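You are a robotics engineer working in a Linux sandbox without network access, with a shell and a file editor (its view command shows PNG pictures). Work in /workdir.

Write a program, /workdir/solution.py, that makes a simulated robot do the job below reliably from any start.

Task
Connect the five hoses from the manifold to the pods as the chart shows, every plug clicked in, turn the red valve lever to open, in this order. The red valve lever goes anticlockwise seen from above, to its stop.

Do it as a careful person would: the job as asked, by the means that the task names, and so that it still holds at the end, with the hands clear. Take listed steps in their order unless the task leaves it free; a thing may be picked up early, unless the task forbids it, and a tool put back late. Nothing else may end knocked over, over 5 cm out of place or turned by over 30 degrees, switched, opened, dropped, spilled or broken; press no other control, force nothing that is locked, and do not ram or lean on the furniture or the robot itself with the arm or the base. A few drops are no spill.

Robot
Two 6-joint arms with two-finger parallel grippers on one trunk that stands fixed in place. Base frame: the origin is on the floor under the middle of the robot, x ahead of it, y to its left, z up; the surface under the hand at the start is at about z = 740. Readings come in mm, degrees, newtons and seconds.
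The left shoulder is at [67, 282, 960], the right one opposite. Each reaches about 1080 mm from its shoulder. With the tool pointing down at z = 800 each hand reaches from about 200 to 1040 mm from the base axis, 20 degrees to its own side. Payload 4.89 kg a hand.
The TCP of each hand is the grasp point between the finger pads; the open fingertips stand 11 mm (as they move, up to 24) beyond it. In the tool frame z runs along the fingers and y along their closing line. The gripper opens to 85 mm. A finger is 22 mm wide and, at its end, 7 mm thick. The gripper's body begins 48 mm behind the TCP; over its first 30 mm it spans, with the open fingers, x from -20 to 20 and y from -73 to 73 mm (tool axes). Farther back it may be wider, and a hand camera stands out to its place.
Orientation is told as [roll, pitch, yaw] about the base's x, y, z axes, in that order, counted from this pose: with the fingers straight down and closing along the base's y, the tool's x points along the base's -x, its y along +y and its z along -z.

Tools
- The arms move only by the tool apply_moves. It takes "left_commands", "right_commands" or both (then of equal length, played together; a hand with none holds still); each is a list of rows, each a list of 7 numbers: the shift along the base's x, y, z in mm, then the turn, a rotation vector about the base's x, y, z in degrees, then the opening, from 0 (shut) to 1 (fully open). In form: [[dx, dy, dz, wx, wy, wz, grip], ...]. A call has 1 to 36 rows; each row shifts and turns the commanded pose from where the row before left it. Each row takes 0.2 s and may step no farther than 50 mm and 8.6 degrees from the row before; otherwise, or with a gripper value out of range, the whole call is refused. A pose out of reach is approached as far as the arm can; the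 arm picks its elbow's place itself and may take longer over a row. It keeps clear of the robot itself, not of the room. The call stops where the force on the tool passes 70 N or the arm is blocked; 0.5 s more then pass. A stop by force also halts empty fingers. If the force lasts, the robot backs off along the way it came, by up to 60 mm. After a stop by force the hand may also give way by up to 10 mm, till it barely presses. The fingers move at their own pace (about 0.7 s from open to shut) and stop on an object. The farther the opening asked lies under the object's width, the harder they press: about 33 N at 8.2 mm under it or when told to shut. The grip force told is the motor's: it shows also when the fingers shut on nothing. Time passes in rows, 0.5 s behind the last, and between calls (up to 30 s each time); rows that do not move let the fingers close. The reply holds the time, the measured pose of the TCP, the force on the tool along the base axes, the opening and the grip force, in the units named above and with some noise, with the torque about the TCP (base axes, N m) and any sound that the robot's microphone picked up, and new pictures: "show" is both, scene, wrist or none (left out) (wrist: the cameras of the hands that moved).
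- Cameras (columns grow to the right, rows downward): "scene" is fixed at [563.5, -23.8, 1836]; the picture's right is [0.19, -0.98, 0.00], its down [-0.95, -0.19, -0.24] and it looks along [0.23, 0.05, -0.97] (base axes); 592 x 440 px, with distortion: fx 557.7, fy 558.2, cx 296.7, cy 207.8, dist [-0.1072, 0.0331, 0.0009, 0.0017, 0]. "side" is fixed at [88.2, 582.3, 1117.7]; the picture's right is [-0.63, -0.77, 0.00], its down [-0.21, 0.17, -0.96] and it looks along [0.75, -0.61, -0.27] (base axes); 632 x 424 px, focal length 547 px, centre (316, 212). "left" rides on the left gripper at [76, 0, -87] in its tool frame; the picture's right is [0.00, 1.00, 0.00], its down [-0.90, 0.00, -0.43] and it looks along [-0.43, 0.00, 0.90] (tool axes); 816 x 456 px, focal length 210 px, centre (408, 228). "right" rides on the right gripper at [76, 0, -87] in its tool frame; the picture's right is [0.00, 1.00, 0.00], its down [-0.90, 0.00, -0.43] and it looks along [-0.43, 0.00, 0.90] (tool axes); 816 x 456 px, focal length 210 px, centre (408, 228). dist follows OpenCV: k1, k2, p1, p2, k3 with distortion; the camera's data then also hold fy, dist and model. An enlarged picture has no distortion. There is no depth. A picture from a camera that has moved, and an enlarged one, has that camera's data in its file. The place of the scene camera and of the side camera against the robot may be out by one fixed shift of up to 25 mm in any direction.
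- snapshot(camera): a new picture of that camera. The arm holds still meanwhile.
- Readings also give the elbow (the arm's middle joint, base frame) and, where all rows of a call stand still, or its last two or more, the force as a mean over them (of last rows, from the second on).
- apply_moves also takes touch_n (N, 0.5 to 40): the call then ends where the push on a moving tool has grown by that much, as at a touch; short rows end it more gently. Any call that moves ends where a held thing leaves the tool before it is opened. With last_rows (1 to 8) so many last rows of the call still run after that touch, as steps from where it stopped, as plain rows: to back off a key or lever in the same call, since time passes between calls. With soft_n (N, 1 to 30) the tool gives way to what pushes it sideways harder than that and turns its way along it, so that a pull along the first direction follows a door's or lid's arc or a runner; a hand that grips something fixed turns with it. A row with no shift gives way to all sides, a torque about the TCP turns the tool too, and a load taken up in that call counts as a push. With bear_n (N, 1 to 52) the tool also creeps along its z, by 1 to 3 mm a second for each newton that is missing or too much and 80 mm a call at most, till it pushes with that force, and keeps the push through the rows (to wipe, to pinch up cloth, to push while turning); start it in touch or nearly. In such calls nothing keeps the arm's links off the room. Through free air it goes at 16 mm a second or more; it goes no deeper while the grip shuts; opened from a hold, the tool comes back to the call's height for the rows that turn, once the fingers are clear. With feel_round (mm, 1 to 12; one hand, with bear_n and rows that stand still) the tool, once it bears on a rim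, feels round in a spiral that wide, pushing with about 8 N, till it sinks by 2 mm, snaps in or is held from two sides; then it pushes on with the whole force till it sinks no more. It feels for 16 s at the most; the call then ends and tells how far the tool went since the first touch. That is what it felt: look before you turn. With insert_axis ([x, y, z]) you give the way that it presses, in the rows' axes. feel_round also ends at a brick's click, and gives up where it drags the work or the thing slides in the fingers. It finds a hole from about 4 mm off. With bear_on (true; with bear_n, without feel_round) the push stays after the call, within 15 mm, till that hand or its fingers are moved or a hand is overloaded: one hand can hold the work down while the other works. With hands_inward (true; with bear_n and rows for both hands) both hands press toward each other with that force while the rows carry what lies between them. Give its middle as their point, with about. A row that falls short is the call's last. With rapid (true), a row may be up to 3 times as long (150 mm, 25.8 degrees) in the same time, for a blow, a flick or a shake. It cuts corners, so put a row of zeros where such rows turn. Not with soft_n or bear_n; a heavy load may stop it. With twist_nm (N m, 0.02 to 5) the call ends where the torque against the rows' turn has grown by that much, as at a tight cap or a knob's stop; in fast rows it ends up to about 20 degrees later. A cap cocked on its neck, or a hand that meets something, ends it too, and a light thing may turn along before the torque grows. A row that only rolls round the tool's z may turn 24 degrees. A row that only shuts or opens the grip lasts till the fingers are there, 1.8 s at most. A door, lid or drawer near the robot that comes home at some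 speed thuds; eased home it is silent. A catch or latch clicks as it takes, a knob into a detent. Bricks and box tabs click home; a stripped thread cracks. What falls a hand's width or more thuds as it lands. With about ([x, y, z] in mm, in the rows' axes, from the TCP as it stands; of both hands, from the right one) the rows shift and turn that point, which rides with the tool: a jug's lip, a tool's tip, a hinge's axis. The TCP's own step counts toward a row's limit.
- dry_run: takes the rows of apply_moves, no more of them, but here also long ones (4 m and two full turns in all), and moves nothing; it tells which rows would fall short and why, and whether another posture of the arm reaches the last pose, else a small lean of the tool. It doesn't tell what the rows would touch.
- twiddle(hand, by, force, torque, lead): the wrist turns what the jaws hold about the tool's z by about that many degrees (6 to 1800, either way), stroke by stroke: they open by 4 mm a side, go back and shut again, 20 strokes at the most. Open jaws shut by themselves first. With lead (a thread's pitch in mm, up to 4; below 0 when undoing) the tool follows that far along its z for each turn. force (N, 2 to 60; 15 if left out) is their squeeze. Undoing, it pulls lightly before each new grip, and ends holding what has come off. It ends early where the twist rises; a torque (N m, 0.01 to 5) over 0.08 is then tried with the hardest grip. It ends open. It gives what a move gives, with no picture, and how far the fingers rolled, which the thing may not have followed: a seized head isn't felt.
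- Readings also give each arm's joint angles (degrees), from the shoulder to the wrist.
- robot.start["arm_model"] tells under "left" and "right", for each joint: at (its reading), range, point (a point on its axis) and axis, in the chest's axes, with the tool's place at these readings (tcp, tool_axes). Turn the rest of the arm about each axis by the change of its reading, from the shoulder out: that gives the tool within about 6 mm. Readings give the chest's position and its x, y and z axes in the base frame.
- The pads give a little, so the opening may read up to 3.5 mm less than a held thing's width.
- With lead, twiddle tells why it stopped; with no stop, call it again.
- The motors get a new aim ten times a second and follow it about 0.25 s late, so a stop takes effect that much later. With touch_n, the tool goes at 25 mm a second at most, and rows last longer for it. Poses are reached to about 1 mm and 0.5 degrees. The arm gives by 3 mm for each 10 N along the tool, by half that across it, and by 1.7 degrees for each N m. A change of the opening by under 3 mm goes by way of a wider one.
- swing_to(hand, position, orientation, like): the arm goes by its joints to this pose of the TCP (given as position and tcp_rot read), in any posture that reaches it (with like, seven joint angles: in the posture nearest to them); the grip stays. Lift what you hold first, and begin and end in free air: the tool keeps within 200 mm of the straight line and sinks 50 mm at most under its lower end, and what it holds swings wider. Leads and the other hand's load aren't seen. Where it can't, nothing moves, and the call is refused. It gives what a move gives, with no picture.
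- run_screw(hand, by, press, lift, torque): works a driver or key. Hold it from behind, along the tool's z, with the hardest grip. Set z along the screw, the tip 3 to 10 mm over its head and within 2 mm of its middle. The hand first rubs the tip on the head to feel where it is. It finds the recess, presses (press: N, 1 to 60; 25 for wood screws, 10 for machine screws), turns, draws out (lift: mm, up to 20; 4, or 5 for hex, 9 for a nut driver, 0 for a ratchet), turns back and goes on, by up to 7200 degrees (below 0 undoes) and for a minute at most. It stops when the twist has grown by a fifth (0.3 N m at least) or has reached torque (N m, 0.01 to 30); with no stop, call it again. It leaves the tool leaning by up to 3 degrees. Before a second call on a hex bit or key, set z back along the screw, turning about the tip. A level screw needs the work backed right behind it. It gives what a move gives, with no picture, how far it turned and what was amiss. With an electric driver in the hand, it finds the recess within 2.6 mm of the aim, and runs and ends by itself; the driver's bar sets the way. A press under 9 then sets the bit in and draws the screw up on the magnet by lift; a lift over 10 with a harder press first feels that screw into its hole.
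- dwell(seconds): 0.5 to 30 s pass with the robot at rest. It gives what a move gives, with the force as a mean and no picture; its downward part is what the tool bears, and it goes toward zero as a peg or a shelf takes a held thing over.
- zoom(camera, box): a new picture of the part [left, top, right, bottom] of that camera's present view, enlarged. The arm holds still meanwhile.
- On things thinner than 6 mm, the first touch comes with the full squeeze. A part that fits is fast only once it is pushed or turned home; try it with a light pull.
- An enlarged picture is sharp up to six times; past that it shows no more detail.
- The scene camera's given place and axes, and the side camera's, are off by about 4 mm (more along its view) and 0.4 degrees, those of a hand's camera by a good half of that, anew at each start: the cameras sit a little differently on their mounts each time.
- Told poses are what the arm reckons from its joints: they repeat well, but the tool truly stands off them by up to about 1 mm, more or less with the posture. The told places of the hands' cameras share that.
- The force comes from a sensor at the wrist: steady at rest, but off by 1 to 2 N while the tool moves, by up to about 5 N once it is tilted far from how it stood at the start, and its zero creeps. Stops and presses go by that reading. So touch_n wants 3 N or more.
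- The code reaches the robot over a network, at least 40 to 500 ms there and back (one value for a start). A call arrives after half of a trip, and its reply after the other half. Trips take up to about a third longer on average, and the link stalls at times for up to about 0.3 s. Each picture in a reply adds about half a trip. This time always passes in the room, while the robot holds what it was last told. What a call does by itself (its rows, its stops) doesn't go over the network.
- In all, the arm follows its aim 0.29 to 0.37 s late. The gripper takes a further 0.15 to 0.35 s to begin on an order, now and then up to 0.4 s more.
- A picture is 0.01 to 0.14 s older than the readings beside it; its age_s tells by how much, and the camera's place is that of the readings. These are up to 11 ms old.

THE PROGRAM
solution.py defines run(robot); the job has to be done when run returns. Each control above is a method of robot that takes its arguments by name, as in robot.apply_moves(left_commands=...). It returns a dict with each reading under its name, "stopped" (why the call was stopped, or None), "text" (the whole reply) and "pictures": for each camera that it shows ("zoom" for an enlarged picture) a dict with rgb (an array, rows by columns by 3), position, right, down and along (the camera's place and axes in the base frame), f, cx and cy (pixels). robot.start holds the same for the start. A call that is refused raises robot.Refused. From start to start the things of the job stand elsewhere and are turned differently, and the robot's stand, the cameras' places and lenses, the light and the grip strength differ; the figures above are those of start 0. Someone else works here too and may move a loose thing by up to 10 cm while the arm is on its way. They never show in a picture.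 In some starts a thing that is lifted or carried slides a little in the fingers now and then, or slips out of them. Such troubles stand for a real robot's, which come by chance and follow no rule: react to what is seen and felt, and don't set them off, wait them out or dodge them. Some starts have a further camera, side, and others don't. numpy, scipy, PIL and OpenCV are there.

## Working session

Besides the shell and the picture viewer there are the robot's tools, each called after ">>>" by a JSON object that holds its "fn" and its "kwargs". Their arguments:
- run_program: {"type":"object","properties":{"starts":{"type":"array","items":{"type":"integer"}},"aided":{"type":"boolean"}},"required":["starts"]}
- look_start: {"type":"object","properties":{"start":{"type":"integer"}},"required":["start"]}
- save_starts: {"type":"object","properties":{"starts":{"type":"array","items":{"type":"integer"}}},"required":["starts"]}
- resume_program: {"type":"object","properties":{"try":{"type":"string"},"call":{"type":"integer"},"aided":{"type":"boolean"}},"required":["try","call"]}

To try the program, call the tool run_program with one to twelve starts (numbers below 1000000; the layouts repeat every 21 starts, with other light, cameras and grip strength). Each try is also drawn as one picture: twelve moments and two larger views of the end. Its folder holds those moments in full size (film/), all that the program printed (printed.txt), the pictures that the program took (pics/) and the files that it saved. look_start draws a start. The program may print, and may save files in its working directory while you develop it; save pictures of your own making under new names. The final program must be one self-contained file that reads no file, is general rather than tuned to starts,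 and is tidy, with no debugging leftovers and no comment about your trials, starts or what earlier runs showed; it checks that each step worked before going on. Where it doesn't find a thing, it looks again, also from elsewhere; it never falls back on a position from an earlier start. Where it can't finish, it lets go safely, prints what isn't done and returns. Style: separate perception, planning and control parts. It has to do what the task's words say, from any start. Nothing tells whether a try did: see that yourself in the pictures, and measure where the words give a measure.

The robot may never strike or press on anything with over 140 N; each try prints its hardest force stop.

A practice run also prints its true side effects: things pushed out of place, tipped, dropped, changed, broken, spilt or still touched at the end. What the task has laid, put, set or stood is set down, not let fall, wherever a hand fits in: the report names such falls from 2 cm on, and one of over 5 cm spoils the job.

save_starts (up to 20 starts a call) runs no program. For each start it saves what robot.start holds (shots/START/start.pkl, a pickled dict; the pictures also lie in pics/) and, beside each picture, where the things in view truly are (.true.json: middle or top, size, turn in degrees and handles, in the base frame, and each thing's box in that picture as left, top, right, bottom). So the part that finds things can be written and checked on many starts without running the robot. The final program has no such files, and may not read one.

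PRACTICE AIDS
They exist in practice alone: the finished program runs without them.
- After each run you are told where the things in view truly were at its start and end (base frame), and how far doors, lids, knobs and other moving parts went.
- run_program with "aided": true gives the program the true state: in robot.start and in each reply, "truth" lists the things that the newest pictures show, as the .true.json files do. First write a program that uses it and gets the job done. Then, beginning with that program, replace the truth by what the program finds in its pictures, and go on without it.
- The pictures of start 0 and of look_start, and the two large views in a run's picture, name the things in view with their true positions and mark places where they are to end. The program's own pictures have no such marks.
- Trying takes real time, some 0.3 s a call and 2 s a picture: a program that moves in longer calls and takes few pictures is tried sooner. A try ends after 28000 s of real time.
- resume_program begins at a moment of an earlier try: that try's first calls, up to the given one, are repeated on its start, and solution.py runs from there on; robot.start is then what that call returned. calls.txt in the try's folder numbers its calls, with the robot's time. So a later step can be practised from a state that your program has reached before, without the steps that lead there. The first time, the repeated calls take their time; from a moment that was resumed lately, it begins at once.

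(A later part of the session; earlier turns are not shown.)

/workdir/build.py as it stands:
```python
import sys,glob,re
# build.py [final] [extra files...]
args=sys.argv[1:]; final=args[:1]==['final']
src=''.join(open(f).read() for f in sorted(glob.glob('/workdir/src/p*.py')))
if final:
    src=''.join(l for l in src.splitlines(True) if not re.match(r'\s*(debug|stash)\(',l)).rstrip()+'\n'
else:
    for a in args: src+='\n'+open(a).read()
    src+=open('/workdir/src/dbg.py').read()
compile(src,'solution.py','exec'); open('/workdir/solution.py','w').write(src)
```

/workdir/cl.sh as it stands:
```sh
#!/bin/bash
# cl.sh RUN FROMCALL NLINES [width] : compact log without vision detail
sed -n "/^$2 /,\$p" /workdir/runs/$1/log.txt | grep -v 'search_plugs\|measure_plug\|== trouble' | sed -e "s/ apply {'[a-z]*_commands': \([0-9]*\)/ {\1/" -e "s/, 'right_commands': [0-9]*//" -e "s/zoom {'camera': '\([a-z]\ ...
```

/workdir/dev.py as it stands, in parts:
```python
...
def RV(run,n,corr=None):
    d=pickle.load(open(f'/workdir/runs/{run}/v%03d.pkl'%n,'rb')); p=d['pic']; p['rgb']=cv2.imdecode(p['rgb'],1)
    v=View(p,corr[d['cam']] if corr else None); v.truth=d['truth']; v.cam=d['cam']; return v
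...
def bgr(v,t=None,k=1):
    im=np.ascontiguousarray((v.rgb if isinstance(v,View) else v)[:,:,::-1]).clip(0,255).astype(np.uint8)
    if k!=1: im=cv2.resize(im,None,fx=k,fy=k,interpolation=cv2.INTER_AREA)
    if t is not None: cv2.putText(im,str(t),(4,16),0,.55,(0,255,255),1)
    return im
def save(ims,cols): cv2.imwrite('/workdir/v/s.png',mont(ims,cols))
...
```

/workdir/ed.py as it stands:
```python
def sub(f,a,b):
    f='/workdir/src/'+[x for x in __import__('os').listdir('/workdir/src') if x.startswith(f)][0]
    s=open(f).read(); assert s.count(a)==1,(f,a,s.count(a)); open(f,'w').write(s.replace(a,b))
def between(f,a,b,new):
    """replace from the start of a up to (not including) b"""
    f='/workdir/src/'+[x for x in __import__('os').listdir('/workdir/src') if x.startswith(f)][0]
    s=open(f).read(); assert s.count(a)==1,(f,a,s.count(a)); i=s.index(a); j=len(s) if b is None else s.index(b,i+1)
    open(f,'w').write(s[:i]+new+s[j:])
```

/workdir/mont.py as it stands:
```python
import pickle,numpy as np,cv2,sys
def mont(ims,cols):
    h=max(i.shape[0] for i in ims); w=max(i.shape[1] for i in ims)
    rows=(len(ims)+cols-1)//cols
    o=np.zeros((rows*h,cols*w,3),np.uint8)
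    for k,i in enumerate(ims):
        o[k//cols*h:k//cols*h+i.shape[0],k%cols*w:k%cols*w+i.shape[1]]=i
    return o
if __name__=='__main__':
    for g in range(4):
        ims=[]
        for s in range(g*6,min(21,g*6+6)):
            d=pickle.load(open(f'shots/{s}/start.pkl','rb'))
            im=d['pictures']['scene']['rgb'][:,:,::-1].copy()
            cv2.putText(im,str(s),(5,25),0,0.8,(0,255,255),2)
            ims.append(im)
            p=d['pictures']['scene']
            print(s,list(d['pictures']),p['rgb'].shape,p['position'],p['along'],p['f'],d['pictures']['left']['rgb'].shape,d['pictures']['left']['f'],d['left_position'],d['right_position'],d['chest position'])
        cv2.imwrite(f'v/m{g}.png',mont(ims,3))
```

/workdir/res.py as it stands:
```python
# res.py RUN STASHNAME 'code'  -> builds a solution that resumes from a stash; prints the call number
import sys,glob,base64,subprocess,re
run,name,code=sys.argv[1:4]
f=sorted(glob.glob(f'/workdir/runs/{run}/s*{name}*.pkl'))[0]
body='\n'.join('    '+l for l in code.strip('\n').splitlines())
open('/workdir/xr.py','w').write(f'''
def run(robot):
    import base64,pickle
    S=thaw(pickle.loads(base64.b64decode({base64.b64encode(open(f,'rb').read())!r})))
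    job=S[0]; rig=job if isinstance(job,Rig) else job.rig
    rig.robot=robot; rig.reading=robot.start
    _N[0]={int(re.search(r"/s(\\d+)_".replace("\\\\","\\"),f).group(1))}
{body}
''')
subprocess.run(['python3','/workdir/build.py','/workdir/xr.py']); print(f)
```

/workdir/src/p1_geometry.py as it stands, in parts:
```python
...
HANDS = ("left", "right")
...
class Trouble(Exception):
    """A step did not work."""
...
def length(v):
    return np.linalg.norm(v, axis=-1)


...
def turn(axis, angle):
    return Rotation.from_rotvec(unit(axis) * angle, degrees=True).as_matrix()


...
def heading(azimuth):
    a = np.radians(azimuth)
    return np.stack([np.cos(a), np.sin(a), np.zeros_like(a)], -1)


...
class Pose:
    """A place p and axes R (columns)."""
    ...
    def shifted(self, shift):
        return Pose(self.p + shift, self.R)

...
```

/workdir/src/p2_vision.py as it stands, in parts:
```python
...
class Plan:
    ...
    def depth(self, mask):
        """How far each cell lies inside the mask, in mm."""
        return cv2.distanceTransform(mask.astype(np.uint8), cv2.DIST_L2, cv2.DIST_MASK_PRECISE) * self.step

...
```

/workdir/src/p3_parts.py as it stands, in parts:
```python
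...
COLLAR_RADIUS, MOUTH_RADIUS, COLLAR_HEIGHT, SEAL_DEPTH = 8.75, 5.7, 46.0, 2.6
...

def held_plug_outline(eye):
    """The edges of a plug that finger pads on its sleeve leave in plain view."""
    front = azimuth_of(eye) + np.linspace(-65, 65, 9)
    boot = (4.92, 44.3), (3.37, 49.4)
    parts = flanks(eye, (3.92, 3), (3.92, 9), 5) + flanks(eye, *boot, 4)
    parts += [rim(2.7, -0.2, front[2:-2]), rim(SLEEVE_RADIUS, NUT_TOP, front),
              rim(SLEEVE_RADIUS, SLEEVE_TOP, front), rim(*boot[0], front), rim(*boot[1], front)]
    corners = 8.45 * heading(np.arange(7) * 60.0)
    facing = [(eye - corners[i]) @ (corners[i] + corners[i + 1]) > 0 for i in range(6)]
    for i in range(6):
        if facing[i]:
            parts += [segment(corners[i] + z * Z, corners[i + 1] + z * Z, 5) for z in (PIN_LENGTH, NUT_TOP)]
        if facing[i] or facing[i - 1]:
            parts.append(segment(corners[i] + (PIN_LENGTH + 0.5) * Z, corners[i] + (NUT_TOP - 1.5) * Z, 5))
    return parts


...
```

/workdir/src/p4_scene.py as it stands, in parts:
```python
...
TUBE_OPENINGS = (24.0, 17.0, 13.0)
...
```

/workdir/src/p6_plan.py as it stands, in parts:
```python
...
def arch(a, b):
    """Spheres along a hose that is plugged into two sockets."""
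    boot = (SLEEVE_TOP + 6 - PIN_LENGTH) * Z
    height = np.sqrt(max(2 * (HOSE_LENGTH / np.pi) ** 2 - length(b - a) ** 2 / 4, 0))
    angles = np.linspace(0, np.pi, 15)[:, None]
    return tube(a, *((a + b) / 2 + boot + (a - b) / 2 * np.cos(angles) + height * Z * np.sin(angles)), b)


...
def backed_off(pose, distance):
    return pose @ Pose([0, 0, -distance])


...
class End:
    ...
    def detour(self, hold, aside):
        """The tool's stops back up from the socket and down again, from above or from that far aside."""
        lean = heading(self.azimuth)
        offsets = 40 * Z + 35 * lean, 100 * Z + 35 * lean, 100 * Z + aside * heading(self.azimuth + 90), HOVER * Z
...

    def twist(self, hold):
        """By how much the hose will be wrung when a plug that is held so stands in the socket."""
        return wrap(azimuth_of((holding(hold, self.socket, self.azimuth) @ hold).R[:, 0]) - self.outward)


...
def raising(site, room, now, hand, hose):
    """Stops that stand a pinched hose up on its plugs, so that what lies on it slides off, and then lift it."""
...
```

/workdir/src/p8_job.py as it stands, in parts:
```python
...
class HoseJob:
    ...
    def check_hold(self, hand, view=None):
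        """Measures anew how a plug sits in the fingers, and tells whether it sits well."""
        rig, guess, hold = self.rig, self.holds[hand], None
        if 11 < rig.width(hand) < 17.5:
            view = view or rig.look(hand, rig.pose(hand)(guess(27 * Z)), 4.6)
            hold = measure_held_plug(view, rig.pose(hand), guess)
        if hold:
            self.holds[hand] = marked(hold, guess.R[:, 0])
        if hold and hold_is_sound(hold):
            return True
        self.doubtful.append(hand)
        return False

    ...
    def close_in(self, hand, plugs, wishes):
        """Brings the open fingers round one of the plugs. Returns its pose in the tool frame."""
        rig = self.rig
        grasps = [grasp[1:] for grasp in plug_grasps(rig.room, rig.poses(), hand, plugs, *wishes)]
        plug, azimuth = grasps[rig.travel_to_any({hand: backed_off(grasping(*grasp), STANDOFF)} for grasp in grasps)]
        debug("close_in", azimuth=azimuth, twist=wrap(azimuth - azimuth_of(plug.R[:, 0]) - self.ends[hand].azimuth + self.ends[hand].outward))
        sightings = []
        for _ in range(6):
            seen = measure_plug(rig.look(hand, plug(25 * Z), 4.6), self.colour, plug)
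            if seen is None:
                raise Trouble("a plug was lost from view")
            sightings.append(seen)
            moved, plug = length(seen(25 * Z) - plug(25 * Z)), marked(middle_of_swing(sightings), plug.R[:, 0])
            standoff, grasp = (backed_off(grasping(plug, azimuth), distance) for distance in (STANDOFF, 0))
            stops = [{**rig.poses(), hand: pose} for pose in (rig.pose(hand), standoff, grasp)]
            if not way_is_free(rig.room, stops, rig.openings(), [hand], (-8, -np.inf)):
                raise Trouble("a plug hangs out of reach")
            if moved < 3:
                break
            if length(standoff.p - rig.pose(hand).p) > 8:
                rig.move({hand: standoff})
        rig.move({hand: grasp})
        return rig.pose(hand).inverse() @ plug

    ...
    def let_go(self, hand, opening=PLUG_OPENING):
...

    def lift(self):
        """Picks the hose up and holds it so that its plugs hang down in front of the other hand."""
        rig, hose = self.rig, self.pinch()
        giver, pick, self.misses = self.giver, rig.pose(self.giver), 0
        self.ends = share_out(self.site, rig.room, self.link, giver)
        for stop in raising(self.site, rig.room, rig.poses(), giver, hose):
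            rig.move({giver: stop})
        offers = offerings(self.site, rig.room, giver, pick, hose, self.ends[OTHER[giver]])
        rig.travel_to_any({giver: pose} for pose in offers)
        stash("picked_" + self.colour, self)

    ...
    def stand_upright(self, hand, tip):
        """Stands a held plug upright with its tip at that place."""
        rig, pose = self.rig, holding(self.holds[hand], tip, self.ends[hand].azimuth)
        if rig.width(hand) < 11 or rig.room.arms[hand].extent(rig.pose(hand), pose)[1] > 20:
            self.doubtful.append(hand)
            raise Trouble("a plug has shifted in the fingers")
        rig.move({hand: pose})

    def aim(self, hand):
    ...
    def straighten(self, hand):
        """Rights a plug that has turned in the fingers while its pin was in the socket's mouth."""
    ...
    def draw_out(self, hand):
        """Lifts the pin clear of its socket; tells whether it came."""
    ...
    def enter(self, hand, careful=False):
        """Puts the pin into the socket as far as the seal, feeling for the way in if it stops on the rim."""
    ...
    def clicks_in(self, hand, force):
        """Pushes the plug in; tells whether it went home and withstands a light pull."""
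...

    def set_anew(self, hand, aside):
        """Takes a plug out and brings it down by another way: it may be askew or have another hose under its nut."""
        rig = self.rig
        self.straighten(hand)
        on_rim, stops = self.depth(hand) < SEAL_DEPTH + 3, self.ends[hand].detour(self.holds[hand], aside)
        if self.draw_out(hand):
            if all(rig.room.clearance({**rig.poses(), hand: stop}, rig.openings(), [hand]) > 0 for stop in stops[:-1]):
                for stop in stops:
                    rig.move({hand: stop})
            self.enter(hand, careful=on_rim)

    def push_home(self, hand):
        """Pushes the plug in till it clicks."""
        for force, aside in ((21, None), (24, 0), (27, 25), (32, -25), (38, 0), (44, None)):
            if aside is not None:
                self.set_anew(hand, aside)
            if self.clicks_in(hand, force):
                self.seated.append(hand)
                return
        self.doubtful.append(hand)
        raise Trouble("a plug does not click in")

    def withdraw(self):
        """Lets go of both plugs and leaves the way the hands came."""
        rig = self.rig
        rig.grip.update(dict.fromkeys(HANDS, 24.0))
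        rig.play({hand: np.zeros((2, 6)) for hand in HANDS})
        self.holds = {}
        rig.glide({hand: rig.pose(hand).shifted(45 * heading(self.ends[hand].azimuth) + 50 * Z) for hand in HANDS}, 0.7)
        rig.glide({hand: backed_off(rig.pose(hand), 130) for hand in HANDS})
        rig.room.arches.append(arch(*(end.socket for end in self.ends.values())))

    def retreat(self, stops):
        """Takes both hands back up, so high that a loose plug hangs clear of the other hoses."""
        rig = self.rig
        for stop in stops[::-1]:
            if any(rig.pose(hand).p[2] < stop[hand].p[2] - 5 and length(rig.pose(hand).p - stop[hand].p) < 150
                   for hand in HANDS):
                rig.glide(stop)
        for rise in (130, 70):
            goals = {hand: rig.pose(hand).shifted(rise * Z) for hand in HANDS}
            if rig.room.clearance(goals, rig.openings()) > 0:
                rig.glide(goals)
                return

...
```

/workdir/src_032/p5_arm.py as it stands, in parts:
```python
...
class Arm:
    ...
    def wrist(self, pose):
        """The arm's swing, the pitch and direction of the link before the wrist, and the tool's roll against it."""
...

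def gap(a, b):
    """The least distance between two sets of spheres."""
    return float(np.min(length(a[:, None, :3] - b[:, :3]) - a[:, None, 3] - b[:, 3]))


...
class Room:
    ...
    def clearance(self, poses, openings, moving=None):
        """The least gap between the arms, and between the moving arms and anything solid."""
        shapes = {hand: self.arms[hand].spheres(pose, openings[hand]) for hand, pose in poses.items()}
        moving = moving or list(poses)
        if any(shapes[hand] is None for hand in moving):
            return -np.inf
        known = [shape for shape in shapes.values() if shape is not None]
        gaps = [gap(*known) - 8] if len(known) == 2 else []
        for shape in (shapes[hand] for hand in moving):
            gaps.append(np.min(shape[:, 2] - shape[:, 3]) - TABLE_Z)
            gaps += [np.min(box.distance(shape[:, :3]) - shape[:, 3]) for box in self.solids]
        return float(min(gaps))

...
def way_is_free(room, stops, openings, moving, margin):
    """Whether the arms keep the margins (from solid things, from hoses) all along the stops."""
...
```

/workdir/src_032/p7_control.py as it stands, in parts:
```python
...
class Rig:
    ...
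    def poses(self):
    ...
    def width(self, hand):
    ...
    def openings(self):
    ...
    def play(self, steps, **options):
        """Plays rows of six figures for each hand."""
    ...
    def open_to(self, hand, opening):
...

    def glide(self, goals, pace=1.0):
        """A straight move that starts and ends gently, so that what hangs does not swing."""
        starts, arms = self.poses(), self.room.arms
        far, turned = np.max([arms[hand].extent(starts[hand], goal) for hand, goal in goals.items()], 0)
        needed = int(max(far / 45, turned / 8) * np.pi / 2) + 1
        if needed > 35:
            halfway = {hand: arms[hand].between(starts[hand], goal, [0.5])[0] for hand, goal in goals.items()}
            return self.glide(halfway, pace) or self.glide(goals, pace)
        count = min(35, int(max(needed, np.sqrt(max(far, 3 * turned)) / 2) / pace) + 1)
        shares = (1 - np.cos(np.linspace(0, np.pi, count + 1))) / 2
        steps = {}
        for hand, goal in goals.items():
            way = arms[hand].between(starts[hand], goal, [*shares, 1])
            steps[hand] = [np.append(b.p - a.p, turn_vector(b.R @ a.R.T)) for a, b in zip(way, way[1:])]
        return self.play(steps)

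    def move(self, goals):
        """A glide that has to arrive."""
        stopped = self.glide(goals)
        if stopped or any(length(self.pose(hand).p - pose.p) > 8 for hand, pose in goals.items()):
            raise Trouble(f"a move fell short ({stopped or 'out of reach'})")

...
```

```bash
cd /workdir && python3 - <<'EOF'
from ed import *
sub('p7','def glide(self, goals, pace=1.0):','def glide(self, goals, **options):')
sub('p7','return self.glide(halfway, pace) or self.glide(goals, pace)','return self.glide(halfway, **options) or self.glide(goals, **options)')
sub('p7','int(max(needed, np.sqrt(max(far, 3 * turned)) / 2) / pace) + 1)','int(max(needed, np.sqrt(max(far, 3 * turned)) / 2)) + 1)')
sub('p7','        return self.play(steps)\n','        return self.play(steps, **options)\n')
sub('p7','''    def move(self, goals):
        """A glide that has to arrive."""
        stopped = self.glide(goals)
''','''    def move(self, goals, **options):
        """A glide that has to arrive. Where room is tight, it goes slowly and ends at a touch."""
        now = self.poses()
        if not way_is_free(self.room, [now, now, {**now, **goals}], self.openings(), list(goals), (8, -np.inf)):
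            options.setdefault("touch_n", 15)
        stopped = self.glide(goals, **options)
''')
sub('p5','''        known = [shape for shape in shapes.values() if shape is not None]
        gaps = [gap(*known) - 8] if len(known) == 2 else []
''','''        known = [np.vstack([shape, pin_sphere(poses[hand], openings[hand])])
                 for hand, shape in shapes.items() if shape is not None]
        gaps = [gap(*known) - 8] if len(known) == 2 else []
''')
sub('p5','''def gap(a, b):''','''def pin_sphere(pose, opening):
    """The part of a plug that stands out of the fingers, if their opening is that of a held one."""
    return np.append(pose([14, 0, 38]), 11) if fits_sleeve(opening) else np.empty((0, 4))


def gap(a, b):''')
sub('p3','''def held_plug_outline(eye):''','''def fits_sleeve(opening):
    """Whether fingers that stand so far apart can be holding a plug."""
    return 11 < opening < 17.5


def held_plug_outline(eye):''')
sub('p8','if 11 < rig.width(hand) < 17.5:','if fits_sleeve(rig.width(hand)):')
sub('p8','''            if not way_is_free(rig.room, stops, rig.openings(), [hand], (-8, -np.inf)):
                raise Trouble("a plug hangs out of reach")
''','''            if length(seen(25 * Z) - sightings[0](25 * Z)) > 30:
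                raise Trouble("a plug backs away from the hand")
            if not way_is_free(rig.room, stops, rig.openings(), [hand], (-4, -np.inf)):
                raise Trouble("a plug hangs out of reach")
''')
sub('p8','''        for stop in raising(self.site, rig.room, rig.poses(), giver, hose):
            rig.move({giver: stop})
''','''        self.raise_up(raising(self.site, rig.room, rig.poses(), giver, hose))
''')
sub('p8','''    def lift(self):''','''    def raise_up(self, stops):
        """Raises the pinched hose; puts it back if something holds it down."""
        rig, giver, passed = self.rig, self.giver, [self.rig.pose(self.giver).shifted(4 * Z)]
        for stop in stops:
            if rig.glide({giver: stop}, touch_n=15):
                for pose in passed[::-1]:
                    rig.glide({giver: pose}, touch_n=10)
                self.shunned.append(passed[0].p)
                self.let_go(giver, TUBE_OPENINGS[0])
                raise Trouble("the hose did not come up")
            passed.append(stop)

    def lift(self):''')
sub('p8','''            raise Trouble("a plug has shifted in the fingers")
        rig.move({hand: pose})
''','''            raise Trouble("a plug has shifted in the fingers")
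        rig.move({hand: pose}, touch_n=35)
''')
between('p8','    def set_anew(','    def retreat(','''    def set_anew(self, hand, aside):
        """Takes a plug out and brings it down by another way: it may be askew or have another hose under its nut."""
        rig = self.rig
        on_rim, stops = self.depth(hand) < SEAL_DEPTH + 3, self.ends[hand].detour(self.holds[hand], aside)
        if self.draw_out(hand):
            if all(rig.room.clearance({**rig.poses(), hand: stop}, rig.openings(), [hand]) > 0 for stop in stops[:-1]):
                for stop in stops:
                    rig.move({hand: stop})
            self.enter(hand, careful=on_rim)

    def push_home(self, hand):
        """Pushes the plug in till it clicks."""
        for force, aside in ((21, None), (27, None), (27, 0), (32, 25), (36, -25), (40, None)):
            if aside is not None:
                self.set_anew(hand, aside)
            if self.clicks_in(hand, force):
                self.seated.append(hand)
                return
            self.straighten(hand)
        self.doubtful.append(hand)
        raise Trouble("a plug does not click in")

    def work_free(self, hand, near, far):
        """Takes a hand away; while a hose catches on it, slackens the hose, works the fingers and rolls the wrist."""
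        rig, goal = self.rig, far
        for force, opening, roll in ((10, 60, 0), (10, 0, 0), (10, 60, 35), (12, 60, -35), (14, 80, 70), (16, 80, -70),
                                     (20, 40, 0), (30, 40, 0)):
            if not rig.glide({hand: goal}, touch_n=force):
                return
            rig.glide({hand: near}, touch_n=15)
            rig.open_to(hand, opening)
            rolled = [{**rig.poses(), hand: pose @ Pose(R=turn(Z, roll))} for pose in (near, far)]
            if way_is_free(rig.room, [rig.poses()] + rolled, rig.openings(), [hand], (5, -np.inf)):
                rig.glide({hand: rolled[0][hand]}, touch_n=15)
            goal = Pose(far.p, rig.pose(hand).R)

    def withdraw(self):
        """Lets go of both plugs and leaves the way the hands came, feeling for a hose that catches on them."""
        rig = self.rig
        rig.grip.update(dict.fromkeys(HANDS, 24.0))
        rig.play({hand: np.zeros((2, 6)) for hand in HANDS})
        self.holds = {}
        rig.room.arches.append(arch(*(end.socket for end in self.ends.values())))
        ways = [self.ends[hand].departure(rig.pose(hand)) for hand in HANDS]
        if any(rig.glide(dict(zip(HANDS, stop)), touch_n=10) for stop in zip(*ways)):
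            print(f"{self.colour} hose: it has caught on a hand")
            for hand, way in zip(HANDS, ways):
                self.work_free(hand, *way)

''')
sub('p6','''    def twist(self, hold):''','''    def departure(self, pose):
        """The tool's two stops on the way back from the socket."""
        near = pose.shifted(45 * heading(self.azimuth) + 50 * Z)
        return near, backed_off(near, 130)

    def twist(self, hold):''')
EOF
python3 res.py 037_start40 both_yellow '
_N[0]=208
rig.grip.update(left=0,right=0)
rig.look("left",rig.pose("left").p,1)
_g=rig.glide
def g(goals,**o):
    r=_g(goals,**o)
    if r: rig.look("left",rig.pose("left").p,1)
    return r
rig.glide=g
job.withdraw()
'
```

```text
/workdir/runs/037_start40/s178_both_yellow.pkl
```

>>> {"fn": "resume_program", "kwargs": {"try": "037_start40", "call": 208}}

```text
start 40: the program ran to its end; ended at 368 s after 22 calls; force stops 0; side effects: none; picture: runs/038_start40/film.png
truly, at the start (base frame, mm): red hose middle [849.0, -341.0, 744.0]; red hose plug middle [742.0, -338.0, 747.0], turned -80.0 degrees; red hose plug middle [751.0, -383.0, 747.0], turned -79.0 degrees; yellow hose middle [764.0, 304.0, 747.0]; yellow hose plug middle [659.0, 284.0, 747.0], turned -67.0 degrees; yellow hose plug middle [676.0, 245.0, 747.0], turned -68.0 degrees; green hose middle [759.0, -326.0, 745.0]; green hose plug middle [653.0, -312.0, 747.0], turned -85.0 degrees; green hose plug middle [656.0, -355.0, 747.0], turned -86.0 degrees; blue hose middle [861.0, 150.0, 744.0]; blue hose plug middle [765.0, 198.0, 747.0], turned -105.0 degrees; blue hose plug middle [754.0, 155.0, 747.0], turned -105.0 degrees; white hose middle [792.0, 359.0, 744.0]; white hose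 plug middle [706.0, 425.0, 747.0], turned -116.0 degrees; white hose plug middle [689.0, 385.0, 747.0], turned -116.0 degrees; red valve lever middle [856.0, -220.0, 785.0], turned to 0.0 degrees (shut 0.0, open 90.0)
truly, at the end (base frame, mm): red hose middle [850.0, -338.0, 744.0]; red hose plug middle [742.0, -322.0, 747.0], turned -86.0 degrees; red hose plug middle [751.0, -383.0, 747.0], turned -79.0 degrees; yellow hose middle [818.0, 60.0, 887.0]; yellow hose plug middle [729.0, 78.0, 794.0], turned 5.0 degrees; yellow hose plug middle [899.0, 3.0, 797.0], turned 9.0 degrees; green hose middle [815.0, -49.0, 892.0]; green hose plug middle [729.0, -50.0, 794.0], turned 4.0 degrees; green hose plug middle [900.0, -50.0, 795.0], turned 38.0 degrees; blue hose middle [861.0, 150.0, 744.0]; blue hose plug middle [765.0, 198.0, 747.0], turned -105.0 degrees; blue hose plug middle [754.0, 155.0, 747.0], turned -105.0 degrees; white hose middle [792.0, 359.0, 744.0]; white hose plug middle [706.0, 425.0, 747.0], turned -116.0 degrees; white hose plug middle [689.0, 385.0, 747.0], turned -116.0 degrees; red valve lever middle [856.0, -220.0, 785.0], turned to 0.0 degrees (shut 0.0, open 90.0)
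truly, parts that move: red valve lever turns from 0 (shut) to 90 (open) degrees: 0 at the start, 0 to 0 on the way, 0 at the end
yellow hose: it has caught on a hand
real 34 s cpu 1 s
```

```bash
cd /workdir && ./cl.sh 038_start40 209 30 150
```

```text
209 zl
210 t329.8 {2} L [897.8,11.6,821.4] [0.5,-35.4,-75.7] w24.0 | R [715.4,80.3,820.3] [-2.1,-40.6,2.5] w24.0 
211 t333.4 {6,'touch_n': 10} L [885.9,55.8,871.6] [0.5,-35.4,-75.7] w24.0 | R [671.4,80.5,870.4] [-2.1,-40.6,2.5] w24.0 
212 t335.2 {7,'touch_n': 10} L [883.4,63.2,881.8] [1.8,-35.5,-76.0] w23.7 | R [658.2,79.8,885.5] [-2.1,-40.6,2.5] w24.0 stopped in row 2 (left hand) t
213 zl
214 t336.8 {7,'touch_n': 10} L [883.2,65.1,883.9] [2.0,-35.5,-75.8] w23.7 stopped in row 2 (left hand) touch
215 zl
216 t338.5 {4,'touch_n': 15} L [886.0,55.4,874.9] [-0.8,-35.2,-75.4] w24.0 
217 t340.2 {2} L [886.7,54.6,873.1] [-0.1,-35.3,-76.0] w59.5 
218 t341.6 {3,'touch_n': 15} L [886.0,55.2,871.6] [-0.2,-35.2,-75.3] w59.5 
219 t343.1 {7,'touch_n': 10} L [884.6,59.1,874.3] [0.4,-35.1,-75.3] w59.5 stopped in row 2 (left hand) touch
220 zl
221 t344.6 {3,'touch_n': 15} L [886.7,54.7,873.5] [0.3,-35.7,-75.8] w59.5 
222 t346.5 {2} L [886.1,55.4,874.7] [-0.1,-35.7,-75.7] w0.0 
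223 t347.8 {3,'touch_n': 15} L [886.3,55.1,870.9] [0.3,-35.3,-75.9] w0.0 
224 t349.8 {7,'touch_n': 10} L [883.1,65.0,884.7] [1.1,-35.1,-75.9] w0.0 stopped in row 2 (left hand) touch
225 zl
226 t351.6 {4,'touch_n': 15} L [886.8,54.8,873.2] [0.0,-35.5,-75.7] w0.0 
227 t353.5 {2} L [887.1,54.9,872.3] [0.1,-35.8,-75.7] w60.2 
228 t356.0 {9,'touch_n': 15} L [885.9,55.2,872.5] [22.0,-28.2,-116.1] w60.5 
229 t362.1 {7,'touch_n': 12} L [866.2,127.5,977.4] [22.0,-28.2,-116.0] w60.5 
230 t367.5 {7,'touch_n': 10} R [585.6,81.9,968.8] [-2.1,-40.6,2.5] w24.0 
```

```bash
cd /workdir && python3 - <<'EOF'
from dev import *
ims=[bgr(RV('038_start40',n).rgb[130:,158:658],n,.9) for n in (209,213,220)]
save(ims,3)
EOF
```

```text
(no output)
```

View /workdir/v/s.png

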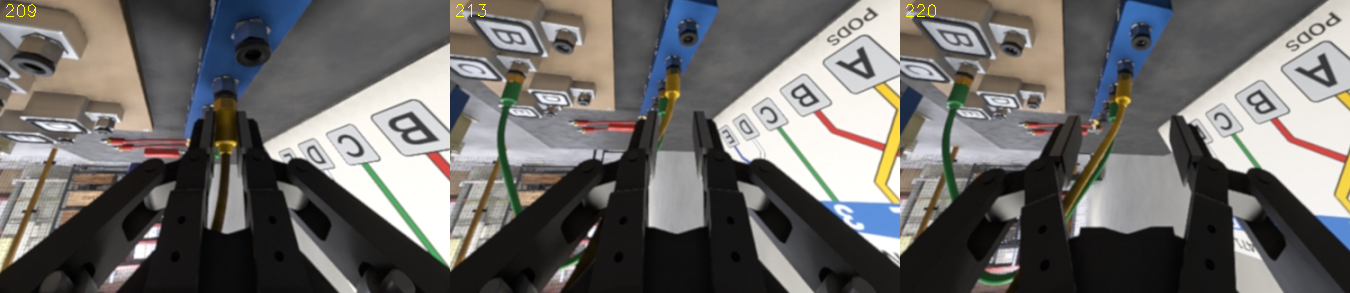

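```bash
cd /workdir && python3 - <<'EOF'
from ed import *
between('p8','    def work_free(','    def withdraw(','''    def work_free(self, hand, near, far):
        """Takes away a hand on which the hose may have caught: slackens the hose and dips the finger under it."""
        rig, dip = self.rig, np.sign(heading(self.ends[hand].outward) @ near.R[:, 1])
        for force, opening, roll in ((10, 40, 35), (10, 60, 50), (10, 60, -35), (12, 0, 0), (14, 80, 70), (16, 80, -70),
                                     (25, 40, 35)):
            rig.glide({hand: near}, touch_n=15)
            rig.open_to(hand, opening)
            rolled = [{**rig.poses(), hand: pose @ Pose(R=turn(Z, dip * roll))} for pose in (near, far)]
            if way_is_free(rig.room, [rig.poses()] + rolled, rig.openings(), [hand], (5, -np.inf)):
                rig.glide({hand: rolled[0][hand]}, touch_n=15)
            if not rig.glide({hand: Pose(far.p, rig.pose(hand).R)}, touch_n=force):
                return

''')
EOF
python3 res.py 037_start40 both_yellow '
_N[0]=208
rig.grip.update(left=0,right=0)
job.withdraw()
'
```

```text
/workdir/runs/037_start40/s178_both_yellow.pkl
```

>>> {"fn": "resume_program", "kwargs": {"try": "037_start40", "call": 208}}

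```text
start 40: the program ran to its end; ended at 359 s after 11 calls; force stops 0; side effects: none; picture: runs/039_start40/film.png
truly, at the start (base frame, mm): red hose middle [849.0, -341.0, 744.0]; red hose plug middle [742.0, -338.0, 747.0], turned -80.0 degrees; red hose plug middle [751.0, -383.0, 747.0], turned -79.0 degrees; yellow hose middle [764.0, 304.0, 747.0]; yellow hose plug middle [659.0, 284.0, 747.0], turned -67.0 degrees; yellow hose plug middle [676.0, 245.0, 747.0], turned -68.0 degrees; green hose middle [759.0, -326.0, 745.0]; green hose plug middle [653.0, -312.0, 747.0], turned -85.0 degrees; green hose plug middle [656.0, -355.0, 747.0], turned -86.0 degrees; blue hose middle [861.0, 150.0, 744.0]; blue hose plug middle [765.0, 198.0, 747.0], turned -105.0 degrees; blue hose plug middle [754.0, 155.0, 747.0], turned -105.0 degrees; white hose middle [792.0, 359.0, 744.0]; white hose plug middle [706.0, 425.0, 747.0], turned -116.0 degrees; white hose plug middle [689.0, 385.0, 747.0], turned -116.0 degrees; red valve lever middle [856.0, -220.0, 785.0], turned to 0.0 degrees (shut 0.0, open 90.0)
truly, at the end (base frame, mm): red hose middle [850.0, -338.0, 744.0]; red hose plug middle [742.0, -322.0, 747.0], turned -86.0 degrees; red hose plug middle [751.0, -383.0, 747.0], turned -79.0 degrees; yellow hose middle [819.0, 60.0, 886.0]; yellow hose plug middle [729.0, 78.0, 794.0], turned 7.0 degrees; yellow hose plug middle [899.0, 3.0, 796.0], turned 8.0 degrees; green hose middle [815.0, -49.0, 892.0]; green hose plug middle [729.0, -50.0, 794.0], turned 4.0 degrees; green hose plug middle [900.0, -50.0, 795.0], turned 38.0 degrees; blue hose middle [861.0, 150.0, 744.0]; blue hose plug middle [765.0, 198.0, 747.0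], turned -105.0 degrees; blue hose plug middle [754.0, 155.0, 747.0], turned -105.0 degrees; white hose middle [792.0, 359.0, 744.0]; white hose plug middle [706.0, 425.0, 747.0], turned -116.0 degrees; white hose plug middle [689.0, 385.0, 747.0], turned -116.0 degrees; red valve lever middle [856.0, -220.0, 785.0], turned to 0.0 degrees (shut 0.0, open 90.0)
truly, parts that move: red valve lever turns from 0 (shut) to 90 (open) degrees: 0 at the start, 0 to 0 on the way, 0 at the end
yellow hose: it has caught on a hand
real 17 s cpu 1 s
```

```bash
cd /workdir && ./cl.sh 039_start40 209 30 110; timeout 500 python3 mock.py 0 14 2>&1 | tail -8 | cut -c1-200
```

```text
209 t329.8 {2} L [897.8,11.6,821.4] [0.5,-35.4,-75.7] w24.0 | R [715.6,80.2,820.4] [-2.1,-40.6,2.5] w24.0 
210 t333.4 {6,'touch_n': 10} L [886.0,55.8,871.6] [0.5,-35.4,-75.7] w24.0 | R [671.0,80.1,870.5] [-2.1,-40.6,2
211 t335.2 {7,'touch_n': 10} L [883.8,63.0,882.3] [1.5,-35.6,-75.9] w23.7 | R [658.4,80.2,885.5] [-2.1,-40.6,2
212 t336.7 {3,'touch_n': 15} L [886.6,55.6,873.0] [-0.7,-35.2,-75.3] w24.0 
213 t338.4 {2} L [886.6,55.4,872.6] [-0.6,-35.2,-75.3] w40.0 
214 t341.0 {9,'touch_n': 15} L [885.9,54.9,871.9] [22.5,-27.9,-116.4] w40.0 
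215 t347.1 {7,'touch_n': 10} L [866.5,127.7,977.3] [22.5,-27.9,-116.3] w40.0 
216 t348.8 {4,'touch_n': 15} R [670.7,80.4,870.1] [-2.1,-40.6,2.5] w24.0 
217 t350.3 {2} R [670.6,80.4,870.2] [-2.1,-40.6,2.5] w40.0 
218 t352.9 {9,'touch_n': 15} R [670.5,80.4,870.2] [25.0,-33.0,-40.9] w40.0 
219 t359.0 {7,'touch_n': 10} R [585.7,81.3,968.8] [25.0,-33.1,-40.8] w40.0 
0 0.0 t514 
14 100.0 t561 red b113 a72   
```

```bash
cd /workdir && python3 build.py
```

```text
(no output)
```

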